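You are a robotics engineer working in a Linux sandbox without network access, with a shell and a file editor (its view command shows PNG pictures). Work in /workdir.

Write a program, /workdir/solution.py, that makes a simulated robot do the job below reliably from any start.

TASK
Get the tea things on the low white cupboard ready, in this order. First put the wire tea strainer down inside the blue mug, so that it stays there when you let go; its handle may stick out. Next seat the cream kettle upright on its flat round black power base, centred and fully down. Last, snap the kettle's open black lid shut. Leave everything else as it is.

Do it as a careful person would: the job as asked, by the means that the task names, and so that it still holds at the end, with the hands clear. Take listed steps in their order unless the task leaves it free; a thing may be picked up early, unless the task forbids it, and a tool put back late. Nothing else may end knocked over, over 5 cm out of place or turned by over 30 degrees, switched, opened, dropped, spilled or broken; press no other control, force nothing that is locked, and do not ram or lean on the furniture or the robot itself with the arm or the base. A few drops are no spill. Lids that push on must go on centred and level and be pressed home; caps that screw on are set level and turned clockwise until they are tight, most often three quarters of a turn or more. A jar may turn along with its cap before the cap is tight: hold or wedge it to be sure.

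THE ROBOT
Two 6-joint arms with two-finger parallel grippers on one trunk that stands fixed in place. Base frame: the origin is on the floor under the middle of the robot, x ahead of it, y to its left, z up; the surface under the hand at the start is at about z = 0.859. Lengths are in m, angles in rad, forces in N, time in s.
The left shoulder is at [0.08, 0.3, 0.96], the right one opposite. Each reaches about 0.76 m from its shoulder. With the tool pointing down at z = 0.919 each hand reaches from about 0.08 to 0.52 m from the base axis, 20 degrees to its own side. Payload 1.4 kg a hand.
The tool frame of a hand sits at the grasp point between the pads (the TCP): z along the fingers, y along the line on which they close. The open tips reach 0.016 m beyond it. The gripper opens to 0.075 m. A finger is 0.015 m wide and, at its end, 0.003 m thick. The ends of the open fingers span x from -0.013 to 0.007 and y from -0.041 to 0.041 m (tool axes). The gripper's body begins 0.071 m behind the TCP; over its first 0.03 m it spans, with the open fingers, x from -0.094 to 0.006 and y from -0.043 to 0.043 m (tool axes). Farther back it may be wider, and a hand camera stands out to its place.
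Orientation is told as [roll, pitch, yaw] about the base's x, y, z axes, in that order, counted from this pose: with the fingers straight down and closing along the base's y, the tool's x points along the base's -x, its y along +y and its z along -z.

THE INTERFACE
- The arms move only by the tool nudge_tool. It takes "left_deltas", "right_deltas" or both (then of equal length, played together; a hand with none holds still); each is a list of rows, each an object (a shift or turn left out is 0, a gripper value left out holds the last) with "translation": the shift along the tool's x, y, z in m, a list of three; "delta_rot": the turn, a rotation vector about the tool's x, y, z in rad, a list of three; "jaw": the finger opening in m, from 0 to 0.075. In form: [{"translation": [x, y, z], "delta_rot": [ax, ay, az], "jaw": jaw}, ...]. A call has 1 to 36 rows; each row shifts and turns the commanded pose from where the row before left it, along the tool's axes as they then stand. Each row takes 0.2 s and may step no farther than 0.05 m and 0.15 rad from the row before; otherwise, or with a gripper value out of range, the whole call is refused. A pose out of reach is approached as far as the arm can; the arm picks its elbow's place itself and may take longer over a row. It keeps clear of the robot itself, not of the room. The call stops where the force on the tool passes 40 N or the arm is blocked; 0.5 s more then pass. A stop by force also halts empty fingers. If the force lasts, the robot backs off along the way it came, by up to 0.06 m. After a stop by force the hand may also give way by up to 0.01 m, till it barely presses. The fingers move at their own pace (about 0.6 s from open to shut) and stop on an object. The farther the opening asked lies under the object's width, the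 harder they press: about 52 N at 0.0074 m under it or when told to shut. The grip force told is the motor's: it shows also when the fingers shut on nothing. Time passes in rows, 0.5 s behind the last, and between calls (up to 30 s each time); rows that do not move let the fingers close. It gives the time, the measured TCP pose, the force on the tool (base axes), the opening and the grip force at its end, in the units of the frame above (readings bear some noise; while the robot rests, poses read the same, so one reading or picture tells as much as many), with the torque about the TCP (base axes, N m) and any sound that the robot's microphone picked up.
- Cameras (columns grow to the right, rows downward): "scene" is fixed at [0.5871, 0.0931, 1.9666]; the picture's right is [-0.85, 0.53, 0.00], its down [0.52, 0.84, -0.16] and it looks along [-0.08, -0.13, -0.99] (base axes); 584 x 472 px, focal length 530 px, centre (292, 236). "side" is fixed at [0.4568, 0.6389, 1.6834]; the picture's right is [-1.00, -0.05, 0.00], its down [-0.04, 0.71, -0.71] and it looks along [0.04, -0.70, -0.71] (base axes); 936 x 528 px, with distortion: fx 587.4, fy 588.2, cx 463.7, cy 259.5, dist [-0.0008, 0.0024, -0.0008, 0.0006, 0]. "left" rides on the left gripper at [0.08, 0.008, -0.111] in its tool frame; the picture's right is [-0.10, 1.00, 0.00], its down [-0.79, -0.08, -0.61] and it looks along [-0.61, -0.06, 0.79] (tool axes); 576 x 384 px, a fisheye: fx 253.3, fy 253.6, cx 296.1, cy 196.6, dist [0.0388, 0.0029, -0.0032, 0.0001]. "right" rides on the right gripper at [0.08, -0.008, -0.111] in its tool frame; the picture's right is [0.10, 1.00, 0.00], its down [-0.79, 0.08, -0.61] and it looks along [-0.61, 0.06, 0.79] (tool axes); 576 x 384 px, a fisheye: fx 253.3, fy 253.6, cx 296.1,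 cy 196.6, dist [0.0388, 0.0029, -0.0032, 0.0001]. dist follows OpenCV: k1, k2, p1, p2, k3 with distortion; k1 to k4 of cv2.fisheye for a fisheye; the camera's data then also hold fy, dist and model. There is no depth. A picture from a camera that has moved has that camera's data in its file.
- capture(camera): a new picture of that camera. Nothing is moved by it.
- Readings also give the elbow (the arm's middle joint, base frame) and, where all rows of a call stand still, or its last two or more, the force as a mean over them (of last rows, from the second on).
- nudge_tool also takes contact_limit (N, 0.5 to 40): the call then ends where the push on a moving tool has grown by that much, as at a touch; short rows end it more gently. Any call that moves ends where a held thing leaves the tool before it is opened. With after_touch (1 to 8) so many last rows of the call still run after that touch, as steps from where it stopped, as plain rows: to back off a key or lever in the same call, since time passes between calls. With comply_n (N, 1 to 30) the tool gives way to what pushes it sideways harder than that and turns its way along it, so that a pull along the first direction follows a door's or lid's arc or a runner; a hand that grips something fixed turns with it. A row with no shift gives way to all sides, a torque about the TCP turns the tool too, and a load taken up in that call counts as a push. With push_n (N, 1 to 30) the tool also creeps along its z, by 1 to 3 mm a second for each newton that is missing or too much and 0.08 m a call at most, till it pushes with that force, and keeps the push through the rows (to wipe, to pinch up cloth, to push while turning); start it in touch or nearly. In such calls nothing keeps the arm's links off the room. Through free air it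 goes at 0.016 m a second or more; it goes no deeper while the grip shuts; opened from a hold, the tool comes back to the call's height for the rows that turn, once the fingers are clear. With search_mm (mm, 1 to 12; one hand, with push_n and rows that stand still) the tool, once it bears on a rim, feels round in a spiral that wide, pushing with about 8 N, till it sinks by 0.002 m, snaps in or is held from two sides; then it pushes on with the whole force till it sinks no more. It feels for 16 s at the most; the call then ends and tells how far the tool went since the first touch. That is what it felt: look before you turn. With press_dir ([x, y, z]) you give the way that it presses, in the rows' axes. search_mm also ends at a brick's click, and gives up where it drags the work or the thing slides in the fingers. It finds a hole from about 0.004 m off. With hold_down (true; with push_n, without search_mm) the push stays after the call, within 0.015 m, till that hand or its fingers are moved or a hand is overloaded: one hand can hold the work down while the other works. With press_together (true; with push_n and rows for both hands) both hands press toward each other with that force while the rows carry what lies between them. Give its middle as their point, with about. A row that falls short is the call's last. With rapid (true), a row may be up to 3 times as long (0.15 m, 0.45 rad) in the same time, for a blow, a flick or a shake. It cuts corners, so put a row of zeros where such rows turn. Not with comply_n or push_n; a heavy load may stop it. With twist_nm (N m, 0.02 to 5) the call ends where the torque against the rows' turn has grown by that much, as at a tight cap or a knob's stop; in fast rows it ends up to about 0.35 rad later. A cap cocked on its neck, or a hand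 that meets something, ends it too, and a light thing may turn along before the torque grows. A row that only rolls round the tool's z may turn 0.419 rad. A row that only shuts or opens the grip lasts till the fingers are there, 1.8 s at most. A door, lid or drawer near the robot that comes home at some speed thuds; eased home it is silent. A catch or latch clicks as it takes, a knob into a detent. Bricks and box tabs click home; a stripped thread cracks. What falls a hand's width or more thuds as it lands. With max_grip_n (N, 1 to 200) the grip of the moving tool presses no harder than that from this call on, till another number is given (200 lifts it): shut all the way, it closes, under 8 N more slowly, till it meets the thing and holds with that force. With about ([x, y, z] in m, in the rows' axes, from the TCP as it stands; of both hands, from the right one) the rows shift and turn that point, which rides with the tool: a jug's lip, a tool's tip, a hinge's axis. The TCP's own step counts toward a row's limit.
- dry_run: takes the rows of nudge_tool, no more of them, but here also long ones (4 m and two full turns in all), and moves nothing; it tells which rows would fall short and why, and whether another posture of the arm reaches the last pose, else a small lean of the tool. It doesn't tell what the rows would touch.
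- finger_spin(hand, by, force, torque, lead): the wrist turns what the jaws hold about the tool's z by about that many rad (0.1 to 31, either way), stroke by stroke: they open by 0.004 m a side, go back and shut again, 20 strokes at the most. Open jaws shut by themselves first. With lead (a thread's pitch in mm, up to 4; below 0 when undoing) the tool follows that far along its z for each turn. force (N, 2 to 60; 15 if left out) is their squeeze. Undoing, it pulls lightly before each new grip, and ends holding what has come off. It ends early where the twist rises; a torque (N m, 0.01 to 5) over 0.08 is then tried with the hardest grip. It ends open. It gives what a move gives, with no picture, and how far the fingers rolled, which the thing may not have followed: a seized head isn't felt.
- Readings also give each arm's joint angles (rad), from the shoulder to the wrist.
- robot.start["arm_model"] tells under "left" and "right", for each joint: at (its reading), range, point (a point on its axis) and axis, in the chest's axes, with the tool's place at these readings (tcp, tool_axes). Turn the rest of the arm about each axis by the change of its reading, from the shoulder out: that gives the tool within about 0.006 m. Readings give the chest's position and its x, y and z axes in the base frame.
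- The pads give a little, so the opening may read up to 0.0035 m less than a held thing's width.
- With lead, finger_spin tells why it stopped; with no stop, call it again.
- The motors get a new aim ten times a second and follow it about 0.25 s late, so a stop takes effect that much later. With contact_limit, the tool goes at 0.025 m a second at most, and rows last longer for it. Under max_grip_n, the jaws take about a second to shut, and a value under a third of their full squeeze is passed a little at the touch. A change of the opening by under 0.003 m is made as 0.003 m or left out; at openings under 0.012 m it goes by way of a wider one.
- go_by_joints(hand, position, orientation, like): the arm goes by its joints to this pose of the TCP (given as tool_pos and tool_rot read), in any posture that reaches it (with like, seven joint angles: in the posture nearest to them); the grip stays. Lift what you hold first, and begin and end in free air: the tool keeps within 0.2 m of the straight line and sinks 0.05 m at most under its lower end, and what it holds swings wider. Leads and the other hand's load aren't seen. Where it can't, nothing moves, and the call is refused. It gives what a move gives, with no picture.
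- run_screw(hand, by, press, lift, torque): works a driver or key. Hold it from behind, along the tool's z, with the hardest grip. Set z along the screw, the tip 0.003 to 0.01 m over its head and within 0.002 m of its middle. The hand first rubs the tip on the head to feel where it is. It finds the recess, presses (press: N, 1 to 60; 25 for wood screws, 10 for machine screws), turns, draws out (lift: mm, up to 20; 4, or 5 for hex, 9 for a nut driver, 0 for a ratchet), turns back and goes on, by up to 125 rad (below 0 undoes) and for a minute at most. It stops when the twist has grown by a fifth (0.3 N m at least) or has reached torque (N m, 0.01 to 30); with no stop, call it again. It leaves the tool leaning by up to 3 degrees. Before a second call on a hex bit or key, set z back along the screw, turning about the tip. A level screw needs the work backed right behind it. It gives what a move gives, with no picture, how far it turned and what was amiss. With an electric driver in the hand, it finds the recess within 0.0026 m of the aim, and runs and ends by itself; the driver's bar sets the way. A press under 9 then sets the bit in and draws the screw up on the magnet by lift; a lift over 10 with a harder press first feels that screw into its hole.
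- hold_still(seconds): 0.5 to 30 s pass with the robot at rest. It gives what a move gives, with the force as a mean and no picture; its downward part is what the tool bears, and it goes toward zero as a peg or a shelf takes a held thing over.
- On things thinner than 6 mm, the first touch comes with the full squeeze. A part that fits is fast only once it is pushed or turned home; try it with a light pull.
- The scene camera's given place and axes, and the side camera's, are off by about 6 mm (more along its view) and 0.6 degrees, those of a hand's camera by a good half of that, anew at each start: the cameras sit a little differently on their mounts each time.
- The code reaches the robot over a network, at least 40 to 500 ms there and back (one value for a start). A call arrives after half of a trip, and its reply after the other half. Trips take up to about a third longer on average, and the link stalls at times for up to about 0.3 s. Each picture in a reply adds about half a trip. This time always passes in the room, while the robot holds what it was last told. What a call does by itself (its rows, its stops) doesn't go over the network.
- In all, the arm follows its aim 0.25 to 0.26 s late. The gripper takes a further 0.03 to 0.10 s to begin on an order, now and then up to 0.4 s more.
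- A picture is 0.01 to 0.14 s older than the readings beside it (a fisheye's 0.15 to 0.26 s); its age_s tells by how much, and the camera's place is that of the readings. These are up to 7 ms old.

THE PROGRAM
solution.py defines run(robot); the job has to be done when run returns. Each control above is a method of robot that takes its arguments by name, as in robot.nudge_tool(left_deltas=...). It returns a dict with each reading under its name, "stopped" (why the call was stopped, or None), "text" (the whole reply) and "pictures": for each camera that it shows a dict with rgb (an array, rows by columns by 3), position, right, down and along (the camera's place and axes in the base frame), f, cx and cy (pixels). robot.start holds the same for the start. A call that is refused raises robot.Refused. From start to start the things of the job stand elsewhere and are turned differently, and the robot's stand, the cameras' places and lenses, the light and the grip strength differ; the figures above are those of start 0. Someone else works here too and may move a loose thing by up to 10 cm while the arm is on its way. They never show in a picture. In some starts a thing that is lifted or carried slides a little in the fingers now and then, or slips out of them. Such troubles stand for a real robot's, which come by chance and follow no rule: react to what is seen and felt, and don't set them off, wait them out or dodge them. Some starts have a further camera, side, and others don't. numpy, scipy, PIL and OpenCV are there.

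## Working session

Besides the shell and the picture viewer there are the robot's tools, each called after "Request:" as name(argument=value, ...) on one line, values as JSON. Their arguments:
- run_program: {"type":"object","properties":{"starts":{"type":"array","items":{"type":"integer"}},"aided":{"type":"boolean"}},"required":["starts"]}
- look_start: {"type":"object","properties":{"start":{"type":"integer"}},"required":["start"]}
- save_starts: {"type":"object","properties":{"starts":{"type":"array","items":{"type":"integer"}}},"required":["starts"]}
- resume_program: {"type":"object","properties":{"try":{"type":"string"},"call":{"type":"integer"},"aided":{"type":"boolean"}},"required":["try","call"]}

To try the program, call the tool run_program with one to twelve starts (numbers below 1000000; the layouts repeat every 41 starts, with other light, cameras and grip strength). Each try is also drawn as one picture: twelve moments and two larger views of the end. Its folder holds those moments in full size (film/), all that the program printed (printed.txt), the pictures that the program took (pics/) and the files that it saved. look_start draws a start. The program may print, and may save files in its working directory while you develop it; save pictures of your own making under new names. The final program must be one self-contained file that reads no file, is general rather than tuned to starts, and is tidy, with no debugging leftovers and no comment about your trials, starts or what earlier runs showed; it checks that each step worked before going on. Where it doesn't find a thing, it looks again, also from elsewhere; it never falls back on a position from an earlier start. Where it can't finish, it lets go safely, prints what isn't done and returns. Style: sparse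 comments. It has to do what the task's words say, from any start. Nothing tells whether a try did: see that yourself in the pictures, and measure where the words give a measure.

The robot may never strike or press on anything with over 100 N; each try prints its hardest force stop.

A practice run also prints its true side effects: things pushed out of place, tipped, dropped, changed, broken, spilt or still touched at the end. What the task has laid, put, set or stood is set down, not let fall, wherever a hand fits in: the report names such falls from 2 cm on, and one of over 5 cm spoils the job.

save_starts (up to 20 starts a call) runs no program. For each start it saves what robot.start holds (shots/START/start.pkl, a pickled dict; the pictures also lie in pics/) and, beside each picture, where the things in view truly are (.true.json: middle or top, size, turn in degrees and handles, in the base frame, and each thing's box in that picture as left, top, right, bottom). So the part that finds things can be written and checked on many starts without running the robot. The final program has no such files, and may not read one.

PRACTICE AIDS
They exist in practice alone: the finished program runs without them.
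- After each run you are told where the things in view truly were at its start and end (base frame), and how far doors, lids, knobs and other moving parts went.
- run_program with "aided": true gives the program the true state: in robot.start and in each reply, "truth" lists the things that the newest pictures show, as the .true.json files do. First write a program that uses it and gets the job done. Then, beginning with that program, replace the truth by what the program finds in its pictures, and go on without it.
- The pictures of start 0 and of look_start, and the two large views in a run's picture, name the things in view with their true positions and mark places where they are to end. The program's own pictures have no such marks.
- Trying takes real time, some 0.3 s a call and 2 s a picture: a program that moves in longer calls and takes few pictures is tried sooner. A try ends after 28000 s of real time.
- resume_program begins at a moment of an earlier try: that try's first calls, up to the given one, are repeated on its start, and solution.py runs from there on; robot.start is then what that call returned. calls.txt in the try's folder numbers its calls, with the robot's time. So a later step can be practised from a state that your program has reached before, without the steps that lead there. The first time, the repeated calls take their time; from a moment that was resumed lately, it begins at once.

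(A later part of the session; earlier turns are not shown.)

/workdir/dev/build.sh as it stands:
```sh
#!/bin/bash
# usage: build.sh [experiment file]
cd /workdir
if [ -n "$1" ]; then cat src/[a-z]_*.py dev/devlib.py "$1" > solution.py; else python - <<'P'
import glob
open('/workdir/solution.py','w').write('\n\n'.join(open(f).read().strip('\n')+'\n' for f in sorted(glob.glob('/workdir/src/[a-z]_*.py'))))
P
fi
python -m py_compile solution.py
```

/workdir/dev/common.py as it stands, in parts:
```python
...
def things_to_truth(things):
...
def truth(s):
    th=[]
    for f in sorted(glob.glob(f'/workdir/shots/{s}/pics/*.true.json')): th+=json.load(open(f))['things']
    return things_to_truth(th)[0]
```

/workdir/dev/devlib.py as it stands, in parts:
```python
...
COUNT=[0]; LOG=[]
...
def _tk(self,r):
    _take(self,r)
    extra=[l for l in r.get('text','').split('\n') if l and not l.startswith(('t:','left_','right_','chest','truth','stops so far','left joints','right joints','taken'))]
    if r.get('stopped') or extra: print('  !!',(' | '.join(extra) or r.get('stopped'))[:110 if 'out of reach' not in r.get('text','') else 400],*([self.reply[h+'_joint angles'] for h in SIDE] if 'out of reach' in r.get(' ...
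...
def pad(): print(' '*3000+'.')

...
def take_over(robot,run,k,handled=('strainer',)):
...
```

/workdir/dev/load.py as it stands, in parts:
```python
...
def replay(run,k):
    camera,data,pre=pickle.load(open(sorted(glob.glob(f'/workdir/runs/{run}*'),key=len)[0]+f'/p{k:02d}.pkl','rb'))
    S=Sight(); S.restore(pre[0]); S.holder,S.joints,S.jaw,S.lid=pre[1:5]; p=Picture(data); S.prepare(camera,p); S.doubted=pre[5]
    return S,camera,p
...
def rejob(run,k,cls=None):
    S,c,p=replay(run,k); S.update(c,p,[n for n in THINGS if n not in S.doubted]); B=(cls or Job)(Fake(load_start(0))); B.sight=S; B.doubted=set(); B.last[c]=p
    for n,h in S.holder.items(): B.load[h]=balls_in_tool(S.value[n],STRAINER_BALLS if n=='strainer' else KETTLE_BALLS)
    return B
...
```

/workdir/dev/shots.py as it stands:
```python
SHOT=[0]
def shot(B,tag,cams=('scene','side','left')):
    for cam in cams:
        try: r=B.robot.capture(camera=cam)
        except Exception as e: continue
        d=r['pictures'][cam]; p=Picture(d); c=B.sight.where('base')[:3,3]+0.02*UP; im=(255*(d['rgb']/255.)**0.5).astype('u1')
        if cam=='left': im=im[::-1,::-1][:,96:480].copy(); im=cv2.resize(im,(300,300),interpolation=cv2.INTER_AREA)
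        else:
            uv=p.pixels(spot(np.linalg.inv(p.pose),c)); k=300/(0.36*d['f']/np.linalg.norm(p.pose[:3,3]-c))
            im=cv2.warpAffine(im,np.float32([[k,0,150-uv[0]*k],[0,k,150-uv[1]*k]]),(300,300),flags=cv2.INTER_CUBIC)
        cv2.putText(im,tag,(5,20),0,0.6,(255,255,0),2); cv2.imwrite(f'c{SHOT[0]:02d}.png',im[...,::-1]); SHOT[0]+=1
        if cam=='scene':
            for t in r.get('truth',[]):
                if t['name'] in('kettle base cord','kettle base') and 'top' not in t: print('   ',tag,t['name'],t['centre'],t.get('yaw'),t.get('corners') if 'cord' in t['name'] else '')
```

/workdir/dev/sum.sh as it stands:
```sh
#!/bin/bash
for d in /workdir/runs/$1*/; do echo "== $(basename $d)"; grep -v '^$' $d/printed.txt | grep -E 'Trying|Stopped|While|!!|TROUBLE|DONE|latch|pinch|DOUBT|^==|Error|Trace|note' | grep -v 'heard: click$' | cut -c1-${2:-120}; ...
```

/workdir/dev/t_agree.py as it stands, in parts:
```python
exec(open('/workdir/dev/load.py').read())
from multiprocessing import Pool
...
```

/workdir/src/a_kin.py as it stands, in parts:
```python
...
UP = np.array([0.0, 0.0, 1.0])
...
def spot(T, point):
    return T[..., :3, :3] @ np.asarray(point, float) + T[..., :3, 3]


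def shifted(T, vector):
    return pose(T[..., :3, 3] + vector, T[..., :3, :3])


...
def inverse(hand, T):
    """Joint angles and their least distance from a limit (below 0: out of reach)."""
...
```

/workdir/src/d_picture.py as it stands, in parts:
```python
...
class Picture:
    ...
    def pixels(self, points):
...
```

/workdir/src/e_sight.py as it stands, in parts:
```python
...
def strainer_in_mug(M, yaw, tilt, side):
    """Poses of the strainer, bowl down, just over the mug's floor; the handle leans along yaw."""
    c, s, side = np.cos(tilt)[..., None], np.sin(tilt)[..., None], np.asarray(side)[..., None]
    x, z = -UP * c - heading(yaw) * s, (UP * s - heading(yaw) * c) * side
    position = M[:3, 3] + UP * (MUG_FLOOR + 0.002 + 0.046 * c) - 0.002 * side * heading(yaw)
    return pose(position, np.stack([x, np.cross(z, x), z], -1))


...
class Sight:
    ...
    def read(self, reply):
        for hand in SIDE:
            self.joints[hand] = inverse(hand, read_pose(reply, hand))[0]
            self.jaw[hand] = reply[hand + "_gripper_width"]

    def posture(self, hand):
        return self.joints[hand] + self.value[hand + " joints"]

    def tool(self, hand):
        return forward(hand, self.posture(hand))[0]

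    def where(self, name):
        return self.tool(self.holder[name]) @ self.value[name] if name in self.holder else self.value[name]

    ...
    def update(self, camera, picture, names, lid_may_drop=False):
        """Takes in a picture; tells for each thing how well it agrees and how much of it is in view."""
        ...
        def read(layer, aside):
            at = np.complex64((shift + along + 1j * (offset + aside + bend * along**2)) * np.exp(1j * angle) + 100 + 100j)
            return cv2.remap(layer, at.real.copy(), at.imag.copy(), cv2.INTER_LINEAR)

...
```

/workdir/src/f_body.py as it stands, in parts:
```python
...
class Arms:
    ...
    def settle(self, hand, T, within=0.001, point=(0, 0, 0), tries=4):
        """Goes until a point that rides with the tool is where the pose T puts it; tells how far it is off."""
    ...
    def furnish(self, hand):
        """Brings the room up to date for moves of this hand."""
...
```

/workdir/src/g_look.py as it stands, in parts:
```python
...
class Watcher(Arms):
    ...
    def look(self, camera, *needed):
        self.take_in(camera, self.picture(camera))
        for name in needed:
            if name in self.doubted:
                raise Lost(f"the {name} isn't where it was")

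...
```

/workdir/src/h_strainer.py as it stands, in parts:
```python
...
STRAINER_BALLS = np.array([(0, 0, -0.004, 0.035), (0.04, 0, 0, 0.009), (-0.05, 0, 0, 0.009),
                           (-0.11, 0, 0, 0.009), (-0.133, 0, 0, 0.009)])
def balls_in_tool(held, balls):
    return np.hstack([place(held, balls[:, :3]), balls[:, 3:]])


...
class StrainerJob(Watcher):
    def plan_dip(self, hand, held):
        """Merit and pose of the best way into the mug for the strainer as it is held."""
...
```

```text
truly, at the end (base frame, m): tea strainer middle [0.603, -0.181, 0.955], turned -170.0 degrees; mug top [0.583, -0.184, 0.867], turned 50.0 degrees; kettle middle [0.639, 0.139, 0.974], turned 164.0 degrees; kettle base top [0.672, 0.129, 0.877], turned -83.0 degrees; kettle lid middle [0.666, 0.131, 1.075], turned to -0.0 degrees (shut 0.0, open 82.0); blender speed dial middle [0.477, -0.34, 0.945], turned to 0.0 degrees (shut 0.0, open 120.0); blender jug middle [0.57, -0.365, 1.113], turned -90.0 degrees; blender lid middle [0.57, -0.34, 1.222], turned -90.0 degrees; blender middle [0.57, -0.34, 0.935], turned -90.0 degrees; mug middle [0.595, -0.17, 0.907], turned 50.0 degrees; kettle switch middle [0.642, 0.239, 0.898], turned to 0.0 degrees (shut 0.0, open 14.0)
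truly, parts that move: kettle lid turns from 0 (shut) to 82 (open) degrees: 81.9 at the start, -0 to 82 on the way, -0 at the end; blender speed dial turns from 0 (shut) to 120 (open) degrees: 0 at the start, 0 to 0 on the way, 0 at the end; right cupboard door turns from 0 (shut) to 108 (open) degrees: 0 at the start, 0 to 0 on the way, 0 at the end; left cupboard door turns from 0 (shut) to 108 (open) degrees: 0 at the start, 0 to 0 on the way, 0 at the end; kettle switch turns from 0 (shut) to 14 (open) degrees: -0 at the start, -0 to -0 on the way, 0 at the end
                                                                                                                                                                                                                                                                                                                                                                                                                                                                                                                                                                                                                                                                                                                                                                                                                                                                                                                                                                                                                                                                                                                                                                                                                                                                                                                                                                                                                                                                                                                                                                                                                                                                                                                                                                                                                                                                                                   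                                                                                                                                                                                                                                                                                                                                                                                                                                                                                                                                                                                                                                                                                               .

start 33: the program ran to its end; ended at 281 s after 171 calls; force stops 0; side effects: none; picture: runs/043_start33/film.png
truly, at the start (base frame, m): tea strainer middle [0.39, -0.18, 0.884], turned -90.0 degrees; mug top [0.658, -0.118, 0.867], turned 73.0 degrees; kettle middle [0.472, 0.041, 0.958], turned -169.0 degrees; kettle base top [0.558, 0.242, 0.877], turned -91.0 degrees; kettle lid middle [0.451, 0.036, 1.116], turned to 81.9 degrees (shut 0.0, open 82.0); blender speed dial middle [0.427, -0.34, 0.945], turned to 0.0 degrees (shut 0.0, open 120.0); kettle base middle [0.558, 0.242, 0.871], turned -91.0 degrees; kettle switch middle [0.43, 0.131, 0.882], turned to -0.0 degrees (shut 0.0, open 14.0); right cupboard door middle [0.317, -0.294, 0.67], turned to 0.0 degrees (shut 0.0, open 108.0); blender middle [0.52, -0.34, 0.935], turned -90.0 degrees; blender drive middle [0.52, -0.34, 1.006], turned to 0.0 degrees (shut 0.0, open 180.0); left cupboard door middle [0.317, 0.154, 0.67], turned to 0.0 degrees (shut 0.0, open 108.0); blender jug middle [0.52, -0.365, 1.113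], turned -90.0 degrees; kettle base cord middle [0.732, 0.126, 0.889]; blender lid middle [0.52, -0.34, 1.222], turned -90.0 degrees; mug middle [0.663, -0.101, 0.907], turned 73.0 degrees
truly, at the end (base frame, m): tea strainer middle [0.681, -0.108, 0.952], turned -163.0 degrees; mug top [0.664, -0.114, 0.867], turned 76.0 degrees; kettle middle [0.524, 0.244, 0.974], turned 174.0 degrees; kettle base top [0.558, 0.242, 0.877], turned -91.0 degrees; kettle lid middle [0.552, 0.241, 1.075], turned to -0.0 degrees (shut 0.0, open 82.0); blender speed dial middle [0.427, -0.34, 0.945], turned to 0.0 degrees (shut 0.0, open 120.0); blender jug middle [0.52, -0.365, 1.113], turned -90.0 degrees; blender lid middle [0.52, -0.34, 1.222], turned -90.0 degrees; blender drive middle [0.52, -0.34, 1.006], turned to 0.0 degrees (shut 0.0, open 180.0); blender middle [0.52, -0.34, 0.935], turned -90.0 degrees; kettle switch middle [0.511, 0.343, 0.898], turned to 0.0 degrees (shut 0.0, open 14.0); kettle base middle [0.558, 0.242, 0.871], turned -91.0 degrees
truly, parts that move: kettle lid turns from 0 (shut) to 82 (open) degrees: 81.9 at the start, -0 to 81.9 on the way, -0 at the end; blender speed dial turns from 0 (shut) to 120 (open) degrees: 0 at the start, 0 to 0 on the way, 0 at the end; kettle switch turns from 0 (shut) to 14 (open) degrees: -0 at the start, -0 to -0 on the way, 0 at the end; right cupboard door turns from 0 (shut) to 108 (open) degrees: 0 at the start, 0 to 0 on the way, 0 at the end; blender drive turns from 0 (shut) to 180 (open) degrees: 0 at the start, 0 to 0 on the way, 0 at the end; left cupboard door turns from 0 (shut) to 108 (open) degrees: 0 at the start, 0 to 0 on the way, 0 at the end
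                                                                                                                                                                                                                                                                                                                                                                                                                                                                                                                                                                                                                                                                                                                                                                                                                                                                                                                                                                                                                                                                                                                                                                                                                                                                                                                                                                                                                                                                                                                                                                                                                                                                                                                                                                                                                                                                                                                                                                                                                                                                                                                                                                                                                                                                                                                                                                                                                                                                                                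                                                                                                  .

start 34: the program ran to its end; ended at 281 s after 173 calls; force stops 0; side effects: none; picture: runs/043_start34/film.png
truly, at the start (base frame, m): tea strainer middle [0.44, -0.18, 0.884], turned -90.0 degrees; mug top [0.565, -0.157, 0.867], turned -83.0 degrees; kettle middle [0.519, 0.02, 0.958], turned -180.0 degrees; kettle base top [0.58, 0.225, 0.877], turned -86.0 degrees; kettle lid middle [0.497, 0.019, 1.116], turned to 81.9 degrees (shut 0.0, open 82.0); blender speed dial middle [0.477, -0.34, 0.945], turned to 0.0 degrees (shut 0.0, open 120.0); kettle base middle [0.58, 0.225, 0.871], turned -86.0 degrees; kettle switch middle [0.495, 0.117, 0.882], turned to -0.0 degrees (shut 0.0, open 14.0); right cupboard door middle [0.367, -0.294, 0.67], turned to 0.0 degrees (shut 0.0, open 108.0); left cupboard door middle [0.367, 0.154, 0.67], turned to 0.0 degrees (shut 0.0, open 108.0); blender middle [0.57, -0.34, 0.935], turned -90.0 degrees; mug middle [0.567, -0.175, 0.907], turned -83.0 degrees; blender jug middle [0.57, -0.365, 1.113], turned -90.0 degrees; kettle base cord middle [0.768, 0.125, 0.889]; blender lid middle [0.57, -0.34, 1.222], turned -90.0 degrees
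truly, at the end (base frame, m): tea strainer middle [0.59, -0.148, 0.952], turned -164.0 degrees; mug top [0.569, -0.154, 0.867], turned -87.0 degrees; kettle middle [0.551, 0.23, 0.974], turned 172.0 degrees; kettle base top [0.58, 0.225, 0.877], turned -86.0 degrees; kettle lid middle [0.578, 0.226, 1.075], turned to -0.0 degrees (shut 0.0, open 82.0); blender speed dial middle [0.477, -0.34, 0.945], turned to 0.0 degrees (shut 0.0, open 120.0); blender jug middle [0.57, -0.365, 1.113], turned -90.0 degrees; blender lid middle [0.57, -0.34, 1.222], turned -90.0 degrees; blender middle [0.57, -0.34, 0.935], turned -90.0 degrees; kettle base middle [0.58, 0.225, 0.871], turned -86.0 degrees; mug middle [0.57, -0.172, 0.907], turned -87.0 degrees
truly, parts that move: kettle lid turns from 0 (shut) to 82 (open) degrees: 81.9 at the start, -0 to 82 on the way, -0 at the end; blender speed dial turns from 0 (shut) to 120 (open) degrees: 0 at the start, 0 to 0 on the way, 0 at the end; kettle switch turns from 0 (shut) to 14 (open) degrees: -0 at the start, -0 to -0 on the way, 0 at the end; right cupboard door turns from 0 (shut) to 108 (open) degrees: 0 at the start, 0 to 0 on the way, 0 at the end; left cupboard door turns from 0 (shut) to 108 (open) degrees: 0 at the start, 0 to 0 on the way, 0 at the end
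                                                                                                                                                                                                                                                                                                                                                                                                                                                                                                                                                                                                                                                                                                                                                                                                                                                                                                                                                                                                                                                                                                                                                                                                                                                                                                                                                                                                                                                                                                                                                                                                                                                                                                                                                                                                                                                                                                                                                                                                                                                                                                                                                                                                                                                                                                                                                                                                                                                                                                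                                                                                                  .

start 35: the program ran to its end; ended at 584 s after 550 calls; force stops 0; side effects: none; picture: runs/043_start35/film.png
truly, at the start (base frame, m): tea strainer middle [0.44, -0.13, 0.884], turned -90.0 degrees; mug top [0.576, -0.096, 0.867], turned 171.0 degrees; kettle middle [0.519, 0.07, 0.958], turned -180.0 degrees; kettle base top [0.686, 0.321, 0.877], turned 180.0 degrees; kettle lid middle [0.497, 0.069, 1.116], turned to 81.9 degrees (shut 0.0, open 82.0); kettle switch middle [0.495, 0.167, 0.882], turned to -0.0 degrees (shut 0.0, open 14.0); blender speed dial middle [0.477, -0.29, 0.945], turned to 0.0 degrees (shut 0.0, open 120.0); right cupboard door middle [0.367, -0.244, 0.67], turned to 0.0 degrees (shut 0.0, open 108.0); left cupboard door middle [0.367, 0.204, 0.67], turned to 0.0 degrees (shut 0.0, open 108.0); blender middle [0.57, -0.29, 0.935], turned -90.0 degrees; kettle base middle [0.686, 0.321, 0.871], turned 180.0 degrees; blender jug middle [0.57, -0.315, 1.113], turned -90.0 degrees; mug middle [0.558, -0.093, 0.907], turned 171.0 degrees; kettle base cord middle [0.75, 0.136, 0.89]; blender lid middle [0.57, -0.29, 1.222], turned -90.0 degrees
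truly, at the end (base frame, m): tea strainer middle [0.595, -0.089, 0.956], turned -161.0 degrees; mug top [0.581, -0.093, 0.867], turned 170.0 degrees; kettle middle [0.662, 0.314, 0.974], turned -169.0 degrees; kettle base top [0.688, 0.321, 0.877], turned 180.0 degrees; kettle lid middle [0.689, 0.319, 1.078], turned to 2.9 degrees (shut 0.0, open 82.0); blender speed dial middle [0.477, -0.29, 0.945], turned to 0.0 degrees (shut 0.0, open 120.0); blender jug middle [0.57, -0.315, 1.113], turned -90.0 degrees; blender lid middle [0.57, -0.29, 1.222], turned -90.0 degrees; blender middle [0.57, -0.29, 0.935], turned -90.0 degrees; kettle switch middle [0.62, 0.405, 0.898], turned to 0.0 degrees (shut 0.0, open 14.0)
truly, parts that move: kettle lid turns from 0 (shut) to 82 (open) degrees: 81.9 at the start, 2.9 to 81.9 on the way, 2.9 at the end; kettle switch turns from 0 (shut) to 14 (open) degrees: -0 at the start, -0 to -0 on the way, 0 at the end; blender speed dial turns from 0 (shut) to 120 (open) degrees: 0 at the start, 0 to 0 on the way, 0 at the end; right cupboard door turns from 0 (shut) to 108 (open) degrees: 0 at the start, 0 to 0 on the way, 0 at the end; left cupboard door turns from 0 (shut) to 108 (open) degrees: 0 at the start, 0 to 0 on the way, 0 at the end
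                                                                                                                                                                                                                                                                                                                                                                                                                                                                                                                                                                                                                                                                                                                                                                                                                                                                                                                                                                                                                                                                                                                                                                                                                                                                                                                                                                                                                                                                                                                                                                                                                                                                                                                                                                                                                                                                                                                                                                                                                                                                                                                                                                                                                                                                                                                                                                                                                                                                                                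                                                                                                  .

start 36: the program ran to its end; ended at 290 s after 133 calls; force stops 0; side effects: none; picture: runs/043_start36/film.png
truly, at the start (base frame, m): tea strainer middle [0.436, -0.223, 0.884], turned -88.0 degrees; mug top [0.707, -0.101, 0.867], turned -19.0 degrees; kettle middle [0.517, 0.019, 0.958], turned -180.0 degrees; kettle base top [0.679, 0.135, 0.877], turned -58.0 degrees; kettle lid middle [0.495, 0.018, 1.116], turned to 82.0 degrees (shut 0.0, open 82.0); blender speed dial middle [0.477, -0.34, 0.945], turned to 0.0 degrees (shut 0.0, open 120.0); kettle switch middle [0.493, 0.115, 0.882], turned to 0.0 degrees (shut 0.0, open 14.0); right cupboard door middle [0.367, -0.294, 0.67], turned to 0.0 degrees (shut 0.0, open 108.0); left cupboard door middle [0.367, 0.154, 0.67], turned to 0.0 degrees (shut 0.0, open 108.0); blender middle [0.57, -0.34, 0.935], turned -90.0 degrees; blender drive middle [0.57, -0.34, 1.006], turned to 0.0 degrees (shut 0.0, open 180.0); kettle base middle [0.679, 0.135, 0.871], turned -58.0 degrees; blender jug middle [0.57, -0.365, 1.113], turned -90.0 degrees; blender lid middle [0.57, -0.34, 1.222], turned -90.0 degrees
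truly, at the end (base frame, m): tea strainer middle [0.459, -0.228, 0.884], turned -116.0 degrees; mug top [0.707, -0.101, 0.867], turned -19.0 degrees; kettle middle [0.517, 0.019, 0.958], turned -180.0 degrees; kettle base top [0.679, 0.135, 0.877], turned -58.0 degrees; kettle lid middle [0.495, 0.018, 1.116], turned to 82.0 degrees (shut 0.0, open 82.0); blender speed dial middle [0.477, -0.34, 0.945], turned to 0.0 degrees (shut 0.0, open 120.0); blender jug middle [0.57, -0.365, 1.113], turned -90.0 degrees; blender lid middle [0.57, -0.34, 1.222], turned -90.0 degrees; blender drive middle [0.57, -0.34, 1.006], turned to 0.0 degrees (shut 0.0, open 180.0); blender middle [0.57, -0.34, 0.935], turned -90.0 degrees; kettle switch middle [0.493, 0.115, 0.882], turned to 0.0 degrees (shut 0.0, open 14.0)
truly, parts that move: kettle lid turns from 0 (shut) to 82 (open) degrees: 82 at the start, 82 to 82 on the way, 82 at the end; blender speed dial turns from 0 (shut) to 120 (open) degrees: 0 at the start, 0 to 0 on the way, 0 at the end; kettle switch turns from 0 (shut) to 14 (open) degrees: 0 at the start, 0 to 0 on the way, 0 at the end; right cupboard door turns from 0 (shut) to 108 (open) degrees: 0 at the start, 0 to 0 on the way, 0 at the end; left cupboard door turns from 0 (shut) to 108 (open) degrees: 0 at the start, 0 to 0 on the way, 0 at the end; blender drive turns from 0 (shut) to 180 (open) degrees: 0 at the start, 0 to 0 on the way, 0 at the end
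                                                                                                                                                                                                                                                                                                                                                                                                                                                                                                                                                                                                                                                                                                                                                                                                                                                                                                                                                                                                                                                                                                                                                                                                                                                                                                                                                                                                                                                                                                                                                                                                                                                                                                                                                                                                                                                                                                                                                                                                                                                                                                                                                                                                                                                                                                                                                                                                                                                                                                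                                                                                                  .

start 37: the program ran to its end; ended at 175 s after 132 calls; force stops 0; side effects: none; picture: runs/043_start37/film.png
truly, at the start (base frame, m): tea strainer middle [0.458, -0.192, 0.884], turned -91.0 degrees; mug top [0.644, -0.113, 0.867], turned 163.0 degrees; kettle middle [0.535, 0.055, 0.958], turned 179.0 degrees; kettle base top [0.54, 0.258, 0.877], turned -88.0 degrees; kettle lid middle [0.513, 0.055, 1.116], turned to 81.8 degrees (shut 0.0, open 82.0); kettle base middle [0.54, 0.258, 0.871], turned -88.0 degrees; kettle switch middle [0.512, 0.152, 0.882], turned to -0.0 degrees (shut 0.0, open 14.0); blender speed dial middle [0.527, -0.29, 0.945], turned to 0.0 degrees (shut 0.0, open 120.0); left cupboard door middle [0.417, 0.204, 0.67], turned to 0.0 degrees (shut 0.0, open 108.0); right cupboard door middle [0.417, -0.244, 0.67], turned to 0.0 degrees (shut 0.0, open 108.0); blender middle [0.62, -0.29, 0.935], turned -90.0 degrees; blender jug middle [0.62, -0.315, 1.113], turned -90.0 degrees; mug middle [0.627, -0.108, 0.907], turned 163.0 degrees; kettle base cord middle [0.76, 0.175, 0.903]
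truly, at the end (base frame, m): tea strainer middle [0.663, -0.103, 0.952], turned -164.0 degrees; mug top [0.645, -0.108, 0.867], turned 166.0 degrees; kettle middle [0.507, 0.26, 0.974], turned 175.0 degrees; kettle lid middle [0.535, 0.257, 1.075], turned to -0.0 degrees (shut 0.0, open 82.0); kettle switch middle [0.491, 0.358, 0.898], turned to 0.0 degrees (shut 0.0, open 14.0); blender speed dial middle [0.527, -0.29, 0.945], turned to 0.0 degrees (shut 0.0, open 120.0); blender jug middle [0.62, -0.315, 1.113], turned -90.0 degrees; blender lid middle [0.62, -0.29, 1.222], turned -90.0 degrees; kettle base middle [0.54, 0.258, 0.871], turned -88.0 degrees; blender middle [0.62, -0.29, 0.935], turned -90.0 degrees
truly, parts that move: kettle lid turns from 0 (shut) to 82 (open) degrees: 81.8 at the start, -0 to 81.8 on the way, -0 at the end; kettle switch turns from 0 (shut) to 14 (open) degrees: -0 at the start, -0 to -0 on the way, 0 at the end; blender speed dial turns from 0 (shut) to 120 (open) degrees: 0 at the start, 0 to 0 on the way, 0 at the end; left cupboard door turns from 0 (shut) to 108 (open) degrees: 0 at the start, 0 to 0 on the way, 0 at the end; right cupboard door turns from 0 (shut) to 108 (open) degrees: 0 at the start, 0 to 0 on the way, 0 at the end
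                                                                                                                                                                                                                                                                                                                                                                                                                                                                                                                                                                                                                                                                                                                                                                                                                                                                                                                                                                                                                                                                                                                                                                                                                                                                                                                                                                                                                                                                                                                                                                                                                                                                                                                                                                                                                                                                                                                                                                                                                                                                                                                                                                                                                                                                                                                                                                                                                                                                                                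                                                                                                  .

start 39: the program ran to its end; ended at 249 s after 172 calls; force stops 0; side effects: none; picture: runs/043_start39/film.png
truly, at the start (base frame, m): tea strainer middle [0.376, -0.24, 0.884], turned -91.0 degrees; mug top [0.53, -0.224, 0.867], turned -171.0 degrees; kettle middle [0.469, -0.03, 0.958], turned -180.0 degrees; kettle base top [0.61, 0.227, 0.877], turned 127.0 degrees; kettle lid middle [0.447, -0.031, 1.116], turned to 81.9 degrees (shut 0.0, open 82.0); blender speed dial middle [0.427, -0.39, 0.945], turned to 0.0 degrees (shut 0.0, open 120.0); right cupboard door middle [0.317, -0.344, 0.67], turned to 0.0 degrees (shut 0.0, open 108.0); mug middle [0.512, -0.227, 0.907], turned -171.0 degrees; kettle base middle [0.61, 0.227, 0.871], turned 127.0 degrees; blender middle [0.52, -0.39, 0.935], turned -90.0 degrees; kettle switch middle [0.445, 0.067, 0.882], turned to -0.0 degrees (shut 0.0, open 14.0); left cupboard door middle [0.317, 0.104, 0.67], turned to 0.0 degrees (shut 0.0, open 108.0); blender jug middle [0.52, -0.415, 1.113], turned -90.0 degrees; kettle base cord middle [0.641, 0.083, 0.916]; blender cord middle [0.712, -0.29, 0.889]; blender lid middle [0.52, -0.39, 1.222], turned -90.0 degrees
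truly, at the end (base frame, m): tea strainer middle [0.552, -0.234, 0.949], turned 143.0 degrees; mug top [0.535, -0.223, 0.867], turned -170.0 degrees; kettle middle [0.58, 0.232, 0.974], turned 171.0 degrees; kettle base top [0.61, 0.227, 0.877], turned 127.0 degrees; kettle lid middle [0.607, 0.228, 1.075], turned to -0.0 degrees (shut 0.0, open 82.0); blender speed dial middle [0.427, -0.39, 0.945], turned to 0.0 degrees (shut 0.0, open 120.0); blender jug middle [0.52, -0.415, 1.113], turned -90.0 degrees; blender lid middle [0.52, -0.39, 1.222], turned -90.0 degrees; blender middle [0.52, -0.39, 0.935], turned -90.0 degrees; mug middle [0.518, -0.227, 0.907], turned -170.0 degrees; kettle switch middle [0.57, 0.331, 0.898], turned to 0.0 degrees (shut 0.0, open 14.0)
truly, parts that move: kettle lid turns from 0 (shut) to 82 (open) degrees: 81.9 at the start, -0 to 81.9 on the way, -0 at the end; blender speed dial turns from 0 (shut) to 120 (open) degrees: 0 at the start, 0 to 0 on the way, 0 at the end; right cupboard door turns from 0 (shut) to 108 (open) degrees: 0 at the start, 0 to 0 on the way, 0 at the end; kettle switch turns from 0 (shut) to 14 (open) degrees: -0 at the start, -0 to -0 on the way, 0 at the end; left cupboard door turns from 0 (shut) to 108 (open) degrees: 0 at the start, 0 to 0 on the way, 0 at the end
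                                                                                                                                                                                                                                                                                                                                                                                                                                                                                                                                                                                                                                                                                                                                                                                                                                                                                                                                                                                                                                                                                                                                                                                                                                                                                                                                                                                                                                                                                                                                                                                                                                                                                                                                                                                                                                                                                                                                                                                                                                                                                                                                                                                                                                                                                                                                                                                                                                                                                                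                                                                                                  .
```

```bash
cd /workdir; dev/sum.sh 043 100 | grep -v -E '^== (put|shut)|get_ready|s find|is_in' | head -90
```

```text
== 043_start15
   pinch right [0.07 1.75 0.   3.14]
   latch at 11 reach 0.083
== 043_start17
   pinch right [0.08 1.6  0.   3.14]
5 t24 r pick_strainer  DOUBT strainer
Trying again: the strainer doesn't lie as it seemed to.
   pinch right [0.07 1.45 0.   3.14]
   latch at 11 reach 0.083
== 043_start18
   pinch right [0.08 1.75 0.   3.14]
5 t26 r pick_strainer ba94/5 DOUBT strainer
Trying again: the strainer doesn't lie as it seemed to.
   pinch right [0.07 1.9  0.   0.  ]
   pinch right [0.07 1.75 0.   3.14]
Trying again: the left hand can't go straight to [0.357 0.092 0.992].
60 t310 l press_lid  DOUBT blender seat 1.5 0.3 1.0
   latch at 11 reach 0.083
61 t326 l press_lid  DOUBT blender seat 1.5 0.2 1.0
62 t332 s check_result ba81/5 DOUBT blender seat 4.6 0.3 1.0
== 043_start33
   pinch right [0.08 1.75 0.   3.14]
5 t26 r pick_strainer  DOUBT strainer
Trying again: the strainer doesn't lie as it seemed to.
   pinch right [0.08 2.05 0.   3.14]
   pinch right [0.08 1.75 0.   3.14]
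Trying again: the strainer doesn't lie as it seemed to.
   pinch right [0.08 1.75 0.   3.14]
   latch at 14 reach 0.083
== 043_start34
   pinch right [0.08 1.75 0.   3.14]
5 t24 r pick_strainer  DOUBT strainer
Trying again: the strainer doesn't lie as it seemed to.
   pinch right [0.08 2.2  0.   3.14]
   pinch right [0.07 1.75 0.   3.14]
   latch at 14 reach 0.083
== 043_start35
   pinch right [0.08 1.75 0.   3.14]
  !! stopped (left hand): the held thing left the tool; the commanded pose is now the measured one
53 t186 l set_kettle_dow  DOUBT kettle
54 t186 s set_kettle_dow ba77/4 DOUBT kettle
Trying again: the kettle can't be carried on: it has slipped in the fingers.
Stopped: the kettle isn't seated on its base. Not done: kettle on its base, lid shut, last check.
== 043_start36
   pinch right [0.08 1.6  0.   3.14]
5 t24 r pick_strainer ba95/4 DOUBT strainer
Trying again: the strainer doesn't lie as it seemed to.
   pinch right [0.09 1.9  0.   3.14]
Trying again: the strainer didn't go into the mug.
19 t92 l find  DOUBT mug j17.1 in[ 81   0 -47]
20 t92 l find  DOUBT mug j17.1 in[ 81   0 -47]
Trying again: can't find the mug.
27 t106 l find  DOUBT mug j17.1 in[ 81   0 -47]
28 t106 l find  DOUBT mug j17.1 in[ 81   0 -47]
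Trying again: can't find the mug.
35 t120 l find  DOUBT mug j17.1 in[ 81   0 -47]
36 t120 l find  DOUBT mug j17.1 in[ 81   0 -47]
Trying again: can't find the mug.
43 t135 l find  DOUBT mug j17.1 in[ 81   0 -47]
44 t135 l find  DOUBT mug j17.1 in[ 81   0 -47]
Trying again: can't find the mug.
51 t149 l find  DOUBT mug j17.1 in[ 81   0 -47]
52 t149 l find  DOUBT mug j17.1 in[ 81   0 -47]
Trying again: can't find the mug.
59 t164 l find  DOUBT mug j17.1 in[ 81   0 -47]
60 t164 l find  DOUBT mug j17.1 in[ 81   0 -47]
Trying again: can't find the mug.
67 t178 l find  DOUBT mug j17.1 in[ 81   0 -47]
68 t178 l find  DOUBT mug j17.1 in[ 81   0 -47]
Trying again: can't find the mug.
75 t192 l find  DOUBT mug j17.1 in[ 81   0 -47]
76 t192 l find  DOUBT mug j17.1 in[ 81   0 -47]
Trying again: can't find the mug.
83 t206 l find  DOUBT mug j17.1 in[ 81   0 -47]
84 t206 l find  DOUBT mug j17.1 in[ 81   0 -47]
Trying again: can't find the mug.
91 t221 l find  DOUBT mug j17.1 in[ 81   0 -47]
92 t221 l find  DOUBT mug j17.1 in[ 81   0 -47]
Trying again: can't find the mug.
99 t235 l find  DOUBT mug j17.1 in[ 81   0 -47]
100 t235 l find  DOUBT mug j17.1 in[ 81   0 -47]
Trying again: can't find the mug.
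107 t250 l find  DOUBT mug j17.1 in[ 81   0 -47]
108 t250 l find  DOUBT mug j17.1 in[ 81   0 -47]
Trying again: can't find the mug.
115 t263 l find  DOUBT mug j17.1 in[ 81   0 -47]
116 t263 l find  DOUBT mug j17.1 in[ 81   0 -47]
Trying again: can't find the mug.
Stopped: the strainer isn't in the mug. Not done: strainer in the mug, kettle on its base, lid shut,
== 043_start37
```

```bash
cd /workdir; grep -v '^ *\.*$' runs/043_start36/printed.txt | cut -c1-130 | sed -n '1,24p'; cat dev/vs.py; echo; grep -v '^ *\.*$' runs/043_start35/printed.txt | cut -c1-110 | sed -n '/put_strainer/,$p' | grep -E 'set_kettle|Trying|!!' 
```

```text
Done: looking round.
   pinch right [0.08 1.6  0.   3.14]
5 t24 r pick_strainer ba95/4 DOUBT strainer
Trying again: the strainer doesn't lie as it seemed to.
6 t24 s find  DOUBT strainer
7 t24 s find  DOUBT strainer
8 t37 s find  DOUBT strainer
9 t37 s find 
   pinch right [0.09 1.9  0.   3.14]
10 t49 r pick_strainer ba96/4
11 t53 r pick_strainer ba94/4
12 t59 r pick_strainer ba96/4 st70/6 j17.1 in[ 78   0 -43]
13 t66 r dip_strainer st94/6 j17.1 in[ 80  -1 -46]
14 t75 r dip_strainer st98/6 j17.1 in[ 81   0 -46]
Trying again: the strainer didn't go into the mug.
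15 t85 s find st100/1 DOUBT mug j17.1 in[ 81   0 -47]
16 t85 s find st100/1 DOUBT mug j17.1 in[ 81   0 -47]
17 t85 s find st100/1 DOUBT mug j17.1 in[ 81   0 -47]
18 t85 s find st100/1 DOUBT mug j17.1 in[ 81   0 -47]
19 t92 l find  DOUBT mug j17.1 in[ 81   0 -47]
20 t92 l find  DOUBT mug j17.1 in[ 81   0 -47]
21 t96 s find st100/1 DOUBT mug j17.1 in[ 81   0 -47]
22 t96 s find st100/1 DOUBT mug j17.1 in[ 81   0 -47]
Trying again: can't find the mug.
import sys,glob,cv2,numpy as np
d=sorted(glob.glob('/workdir/runs/'+sys.argv[1]+'*'),key=len)[0]; fs=sorted(glob.glob(d+'/v*.jpg'),key=lambda f:int(f.split('/v')[-1][:-4]))
if len(sys.argv)>2: fs=[f'{d}/v{int(k):02d}.jpg' for k in sys.argv[2:]]
ims=[cv2.imread(f) for f in fs]; ims=[cv2.resize(i,(int(i.shape[1]*384/i.shape[0]),384),interpolation=cv2.INTER_AREA) if i.shape[0]!=384 else i for i in ims]
nc=3 if len(ims)>4 else 2; H=384;W=max(i.shape[1] for i in ims); M=np.zeros((-(-len(ims)//nc)*H,nc*W,3),'u1')
for k,i in enumerate(ims): M[k//nc*H:k//nc*H+i.shape[0],k%nc*W:k%nc*W+i.shape[1]]=i
cv2.imwrite('/tmp/m1.png',M)

45 t156 l set_kettle_dow ba67/1 seat 3.8 -5.4 0.9
46 t156 s set_kettle_dow ba100/3 seat 1.2 -4.5 0.7
  !! stopped (left hand): the held thing left the tool; the commanded pose is now the measured one
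53 t186 l set_kettle_dow  DOUBT kettle
54 t186 s set_kettle_dow ba77/4 DOUBT kettle
Trying again: the kettle can't be carried on: it has slipped in the fingers.
74 t252 l set_kettle_dow ba55/2 seat 6.1 -7.2 0.9
75 t252 s set_kettle_dow ba91/3 seat 0.6 -6.1 0.4
88 t295 l set_kettle_dow ba90/2 seat 4.2 -6.1 4.3
89 t295 s set_kettle_dow ba77/3 seat 1.2 -7.1 5.2
114 t364 l set_kettle_dow ba87/2 seat 2.4 -8.6 6.7
115 t364 s set_kettle_dow ba71/3 seat 2.8 -8.8 6.7
139 t435 l set_kettle_dow ba79/2 seat 3.3 -9.4 7.0
140 t435 s set_kettle_dow ba71/3 seat 3.2 -9.8 6.9
165 t507 l set_kettle_dow ba88/2 seat 3.1 -8.4 7.0
166 t507 s set_kettle_dow ba76/3 seat 3.1 -8.6 7.1
190 t577 l set_kettle_dow ba83/2 seat 5.4 -10.0 6.9
191 t577 s set_kettle_dow ba70/3 seat 4.8 -10.5 6.8
```

```bash
cd /workdir; python dev/vs.py 043_start36 13 14 16 20; cp /tmp/m1.png /tmp/m2.png; python dev/vs.py 043_start35 45 46 139 140
```

```text
(no output)
```

View /tmp/m2.png

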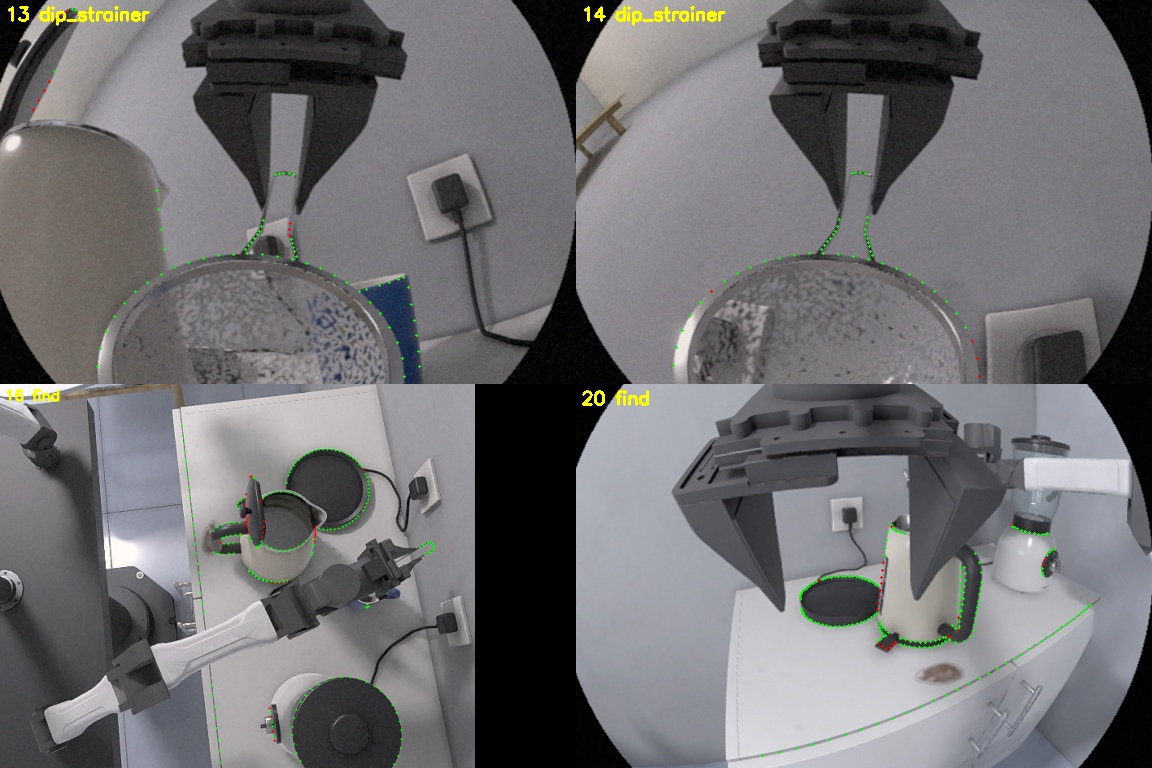

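View /tmp/m1.png

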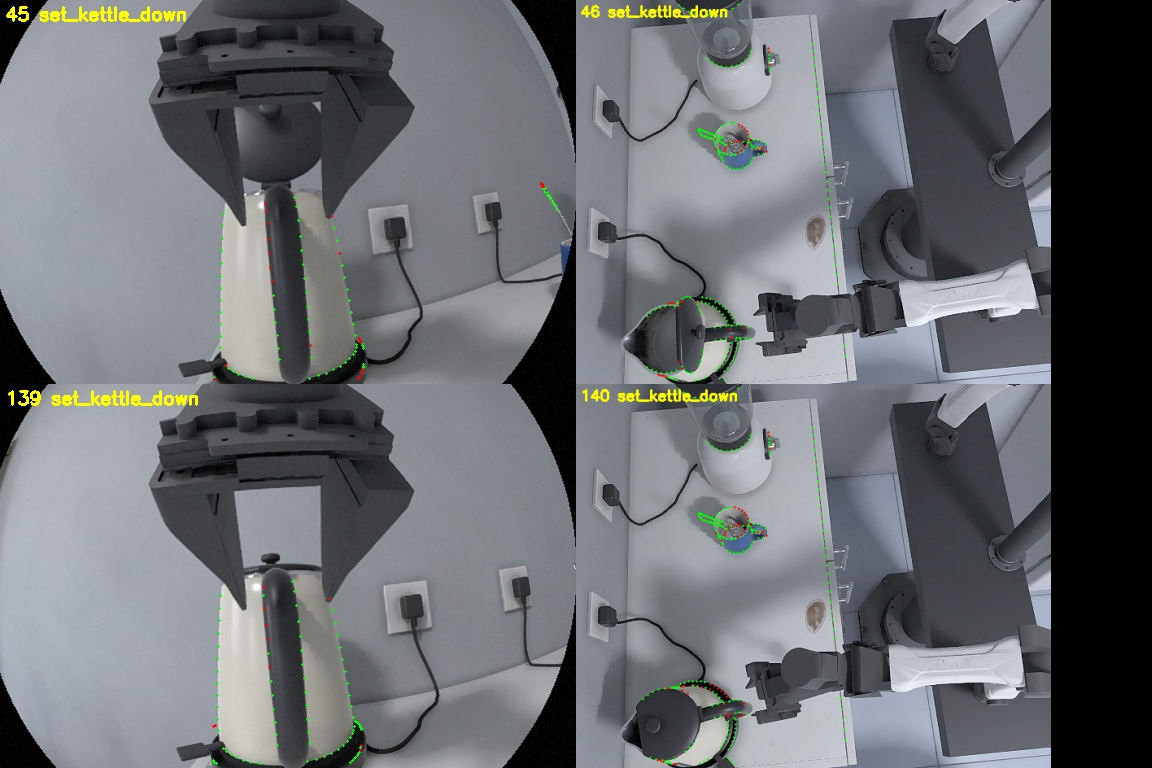

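```bash
cd /workdir; export OMP_NUM_THREADS=1; cat > /tmp/a.py <<'P'
exec(open('/workdir/dev/load.py').read())
o=[]
for s in range(40):
    th=[]
    for f in sorted(glob.glob(f'/workdir/shots/{s}/pics/*.true.json')): th+=json.load(open(f))['things']
    b=things_to_truth(th)[1].get('kettle base')
    if b and (b.get('tilt') or b['centre'][2]!=0.871): o.append((s,b['centre'][2],b.get('tilt')))
print(o)
for k in (4,11,12,13,14,15,16,20,24,28,32,36,40,44,45,46,47,49,50,52,75,89):
    try: S,c,p=replay('043_start35',k)
    except Exception: continue
    B=S.value['base']; K=S.where('kettle'); print(k,c[0],'B',B[:3,3].round(4),(B[:2,2]*57.3).round(1),'K',K[:3,3].round(4),(K[:2,2]*57.3).round(1))
B=rejob('043_start36',13); S=B.sight; print(S.where('mug')[:3,3]); B.furnish('right'); m,way=B.plan_dip('right',S.value['strainer']); print(m,way)
B=rejob('043_start36',14); S=B.sight; print(S.where('mug')[:3,3],S.posture('right').round(2),S.value['right joints'].round(3))
for h in (0.12,0.095,0.06,0.03,0):
    T=shifted(strainer_in_mug(S.where('mug'),*way),UP*h)@np.linalg.inv(S.value['strainer']); q,mm=inverse('right',T); print(h,(q-S.value['right joints']).round(2),round(mm,2))
P
python /tmp/a.py; sed -n 28,48p runs/043_start36/calls.txt | tr '\n' ';'
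```

```text
[(10, 0.872, 0), (12, 0.871, 180), (24, 0.876, 3), (30, 0.876, 3), (32, 0.872, 0)]
4 s B [0.6848 0.3207 0.8582] [ 0.8 -0.1] K [0.5491 0.0716 0.86  ] [ 0.1 -0. ]
11 s B [0.6841 0.3193 0.8576] [ 1.  -0.2] K [0.5487 0.0707 0.8598] [ 0.1 -0.1]
12 l B [0.6839 0.3186 0.8575] [ 1.2 -0.3] K [0.5484 0.0708 0.8599] [ 0.1 -0.1]
13 l B [0.6838 0.3191 0.8583] [ 0.4 -0.5] K [0.5487 0.0701 0.8599] [ 0.1 -0.1]
14 l B [0.6836 0.3189 0.8599] [-0.  -0.1] K [0.549  0.0699 0.86  ] [ 0.1 -0.1]
15 s B [0.6838 0.3184 0.8599] [-0.  -0.1] K [0.5493 0.0687 0.8603] [0.5 0.1]
16 l B [0.6845 0.3185 0.8599] [-0.  -0.1] K [0.5484 0.0728 0.8767] [ 0.4 -0.5]
20 s B [0.6846 0.3184 0.8599] [-0.1 -0.2] K [0.5488 0.0795 0.9094] [-0.8  0.6]
24 s B [0.6851 0.3183 0.8599] [-0.1 -0.2] K [0.5756 0.137  0.8994] [ 0.3 -0.6]
28 s B [0.6851 0.3183 0.8599] [-0.1 -0.2] K [0.6124 0.1941 0.9015] [0.  0.1]
32 s B [0.6854 0.3181 0.8599] [-0.1 -0.2] K [0.6463 0.2574 0.9013] [ 0.3 -0.2]
36 s B [0.6851 0.3182 0.8599] [-0.1 -0.2] K [0.6856 0.3161 0.902 ] [-0.3  0.2]
40 s B [0.685  0.3187 0.8599] [-0.1 -0.2] K [0.6817 0.3161 0.8771] [ 0.5 -0.1]
44 s B [0.6857 0.3186 0.8599] [-0.1 -0.2] K [0.6879 0.3191 0.877 ] [-0. -0.]
45 l B [0.6856 0.3187 0.8599] [-0.1 -0.2] K [0.6847 0.3179 0.8732] [ 0.7 -0. ]
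46 s B [0.6866 0.3192 0.8599] [-0.1 -0.2] K [0.6836 0.3169 0.871 ] [0.7 0.1]
47 l B [0.6875 0.3188 0.8599] [-0.1 -0.2] K [0.6868 0.3178 0.872 ] [0.6 0. ]
49 l B [0.6858 0.3182 0.8599] [-0.1 -0.1] K [0.6876 0.3181 0.8767] [ 0.4 -0. ]
50 s B [0.686  0.3179 0.8599] [-0.1 -0.1] K [0.6888 0.3181 0.8772] [ 0.5 -0.2]
52 l B [0.6865 0.3183 0.8599] [-0.1 -0.1] K [0.6851 0.3207 0.8907] [ 0.9 -0. ]
75 s B [0.6905 0.3194 0.8599] [-0.1 -0.1] K [0.686  0.3153 0.8692] [0.6 0.6]
89 s B [0.69   0.321  0.8678] [ 4.8 -2.1] K [0.6868 0.3196 0.8785] [1.3 0.4]
[ 0.7092 -0.0972  0.8602]
0.7328530521269101 (np.float64(0.35840734641019445), np.float64(0.5500000000000002), 1)
[ 0.7092 -0.0972  0.8602] [ 0.31  0.94  0.73 -0.1   0.01 -0.02] [ 0.005  0.007  0.005 -0.017  0.002  0.021]
0.12 [ 0.3   0.93  0.72 -0.09  0.02 -0.04] 0.33
0.095 [ 0.3   0.92  0.85 -0.2   0.02 -0.04] 0.46
0.06 [ 0.3   0.92  0.98 -0.33  0.02 -0.04] 0.58
0.03 [ 0.3   0.95  1.05 -0.43  0.02 -0.04] 0.66
0 [ 0.3   0.99  1.1  -0.52  0.02 -0.04] 0.71
28 74.9 s hold_still;29 75.1 s capture;30 76.7 s nudge_tool;31 77.6 s nudge_tool;32 78.7 s nudge_tool;33 80.3 s nudge_tool;34 81.4 s nudge_tool;35 82.8 s nudge_tool;36 85.0 s nudge_tool;37 85.2 s capture;38 86.9 s capture;39 90.8 s nudge_tool;40 92.0 s hold_still;41 92.1 s capture;42 96.2 s nudge_tool;43 96.3 s capture;44 98.5 s capture;45 100.5 s capture;46 104.3 s nudge_tool;47 105.5 s hold_still;48 105.6 s capture;
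```

```bash
cd /workdir; export OMP_NUM_THREADS=1; cat dev/shots.py | head -5 >/dev/null; cat > dev/exp17.py <<'P'
def tr(B,tag):
    th={}
    for cam in ('scene','right','side'):
        try: r=B.robot.capture(camera=cam); th.update({t['name']+('T' if 'top' in t else ''):t for t in r.get('truth',[])})
        except Exception: continue
        if cam!='scene':
            COUNT[0]+=1; im=r['pictures'][cam]['rgb']
            if cam=='side':
                p=Picture(r['pictures'][cam]); uv=p.pixels(spot(np.linalg.inv(p.pose),B.sight.where('mug')[:3,3]+0.1*UP)); im=cv2.warpAffine(im,np.float32([[3,0,288-3*uv[0]],[0,3,192-3*uv[1]]]),(576,384),flags=cv2.INTER_CUBIC)
            else: im=im[::-1,::-1]
            cv2.imwrite(f'v{COUNT[0]:02d}.jpg',im[...,::-1])
    S=B.sight.where('strainer'); t=th.get('tea strainer',{})
    print(tag,'est mid',spot(S,[-0.045,0,-0.013]).round(4),'true',t.get('centre'),t.get('yaw'),t.get('tilt'),'mug',th.get('mugT',{}).get('top'),'F',B.reply['right_force'])
def run(robot):
    B=take_over(robot,'043_start36',14); S=B.sight; hand='right'; B.load[hand]=balls_in_tool(S.value['strainer'],STRAINER_BALLS); B.look(hand); way=(0.358,0.55,1)
    def tool_at(h): return shifted(strainer_in_mug(S.where("mug"), *way), UP * h) @ np.linalg.inv(S.value["strainer"])
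    ring=S.value['strainer'][:3,3]; tr(B,'0.12')
    for height, within, tries in ((0.095, 0.001, 4), (0.08,0.0015,1),(0.06, 0.0015, 2), (0.03, 0.002, 1), (0.0, 0.002, 2)):
        miss=B.settle(hand,tool_at(height),within,ring,tries); print(height,((spot(B.tool(hand),ring)-spot(tool_at(height),ring))*1e3).round(1)); tr(B,'  ')
        if miss>0.012: break
    pad()
P
dev/build.sh dev/exp17.py
```

```text
(no output)
```

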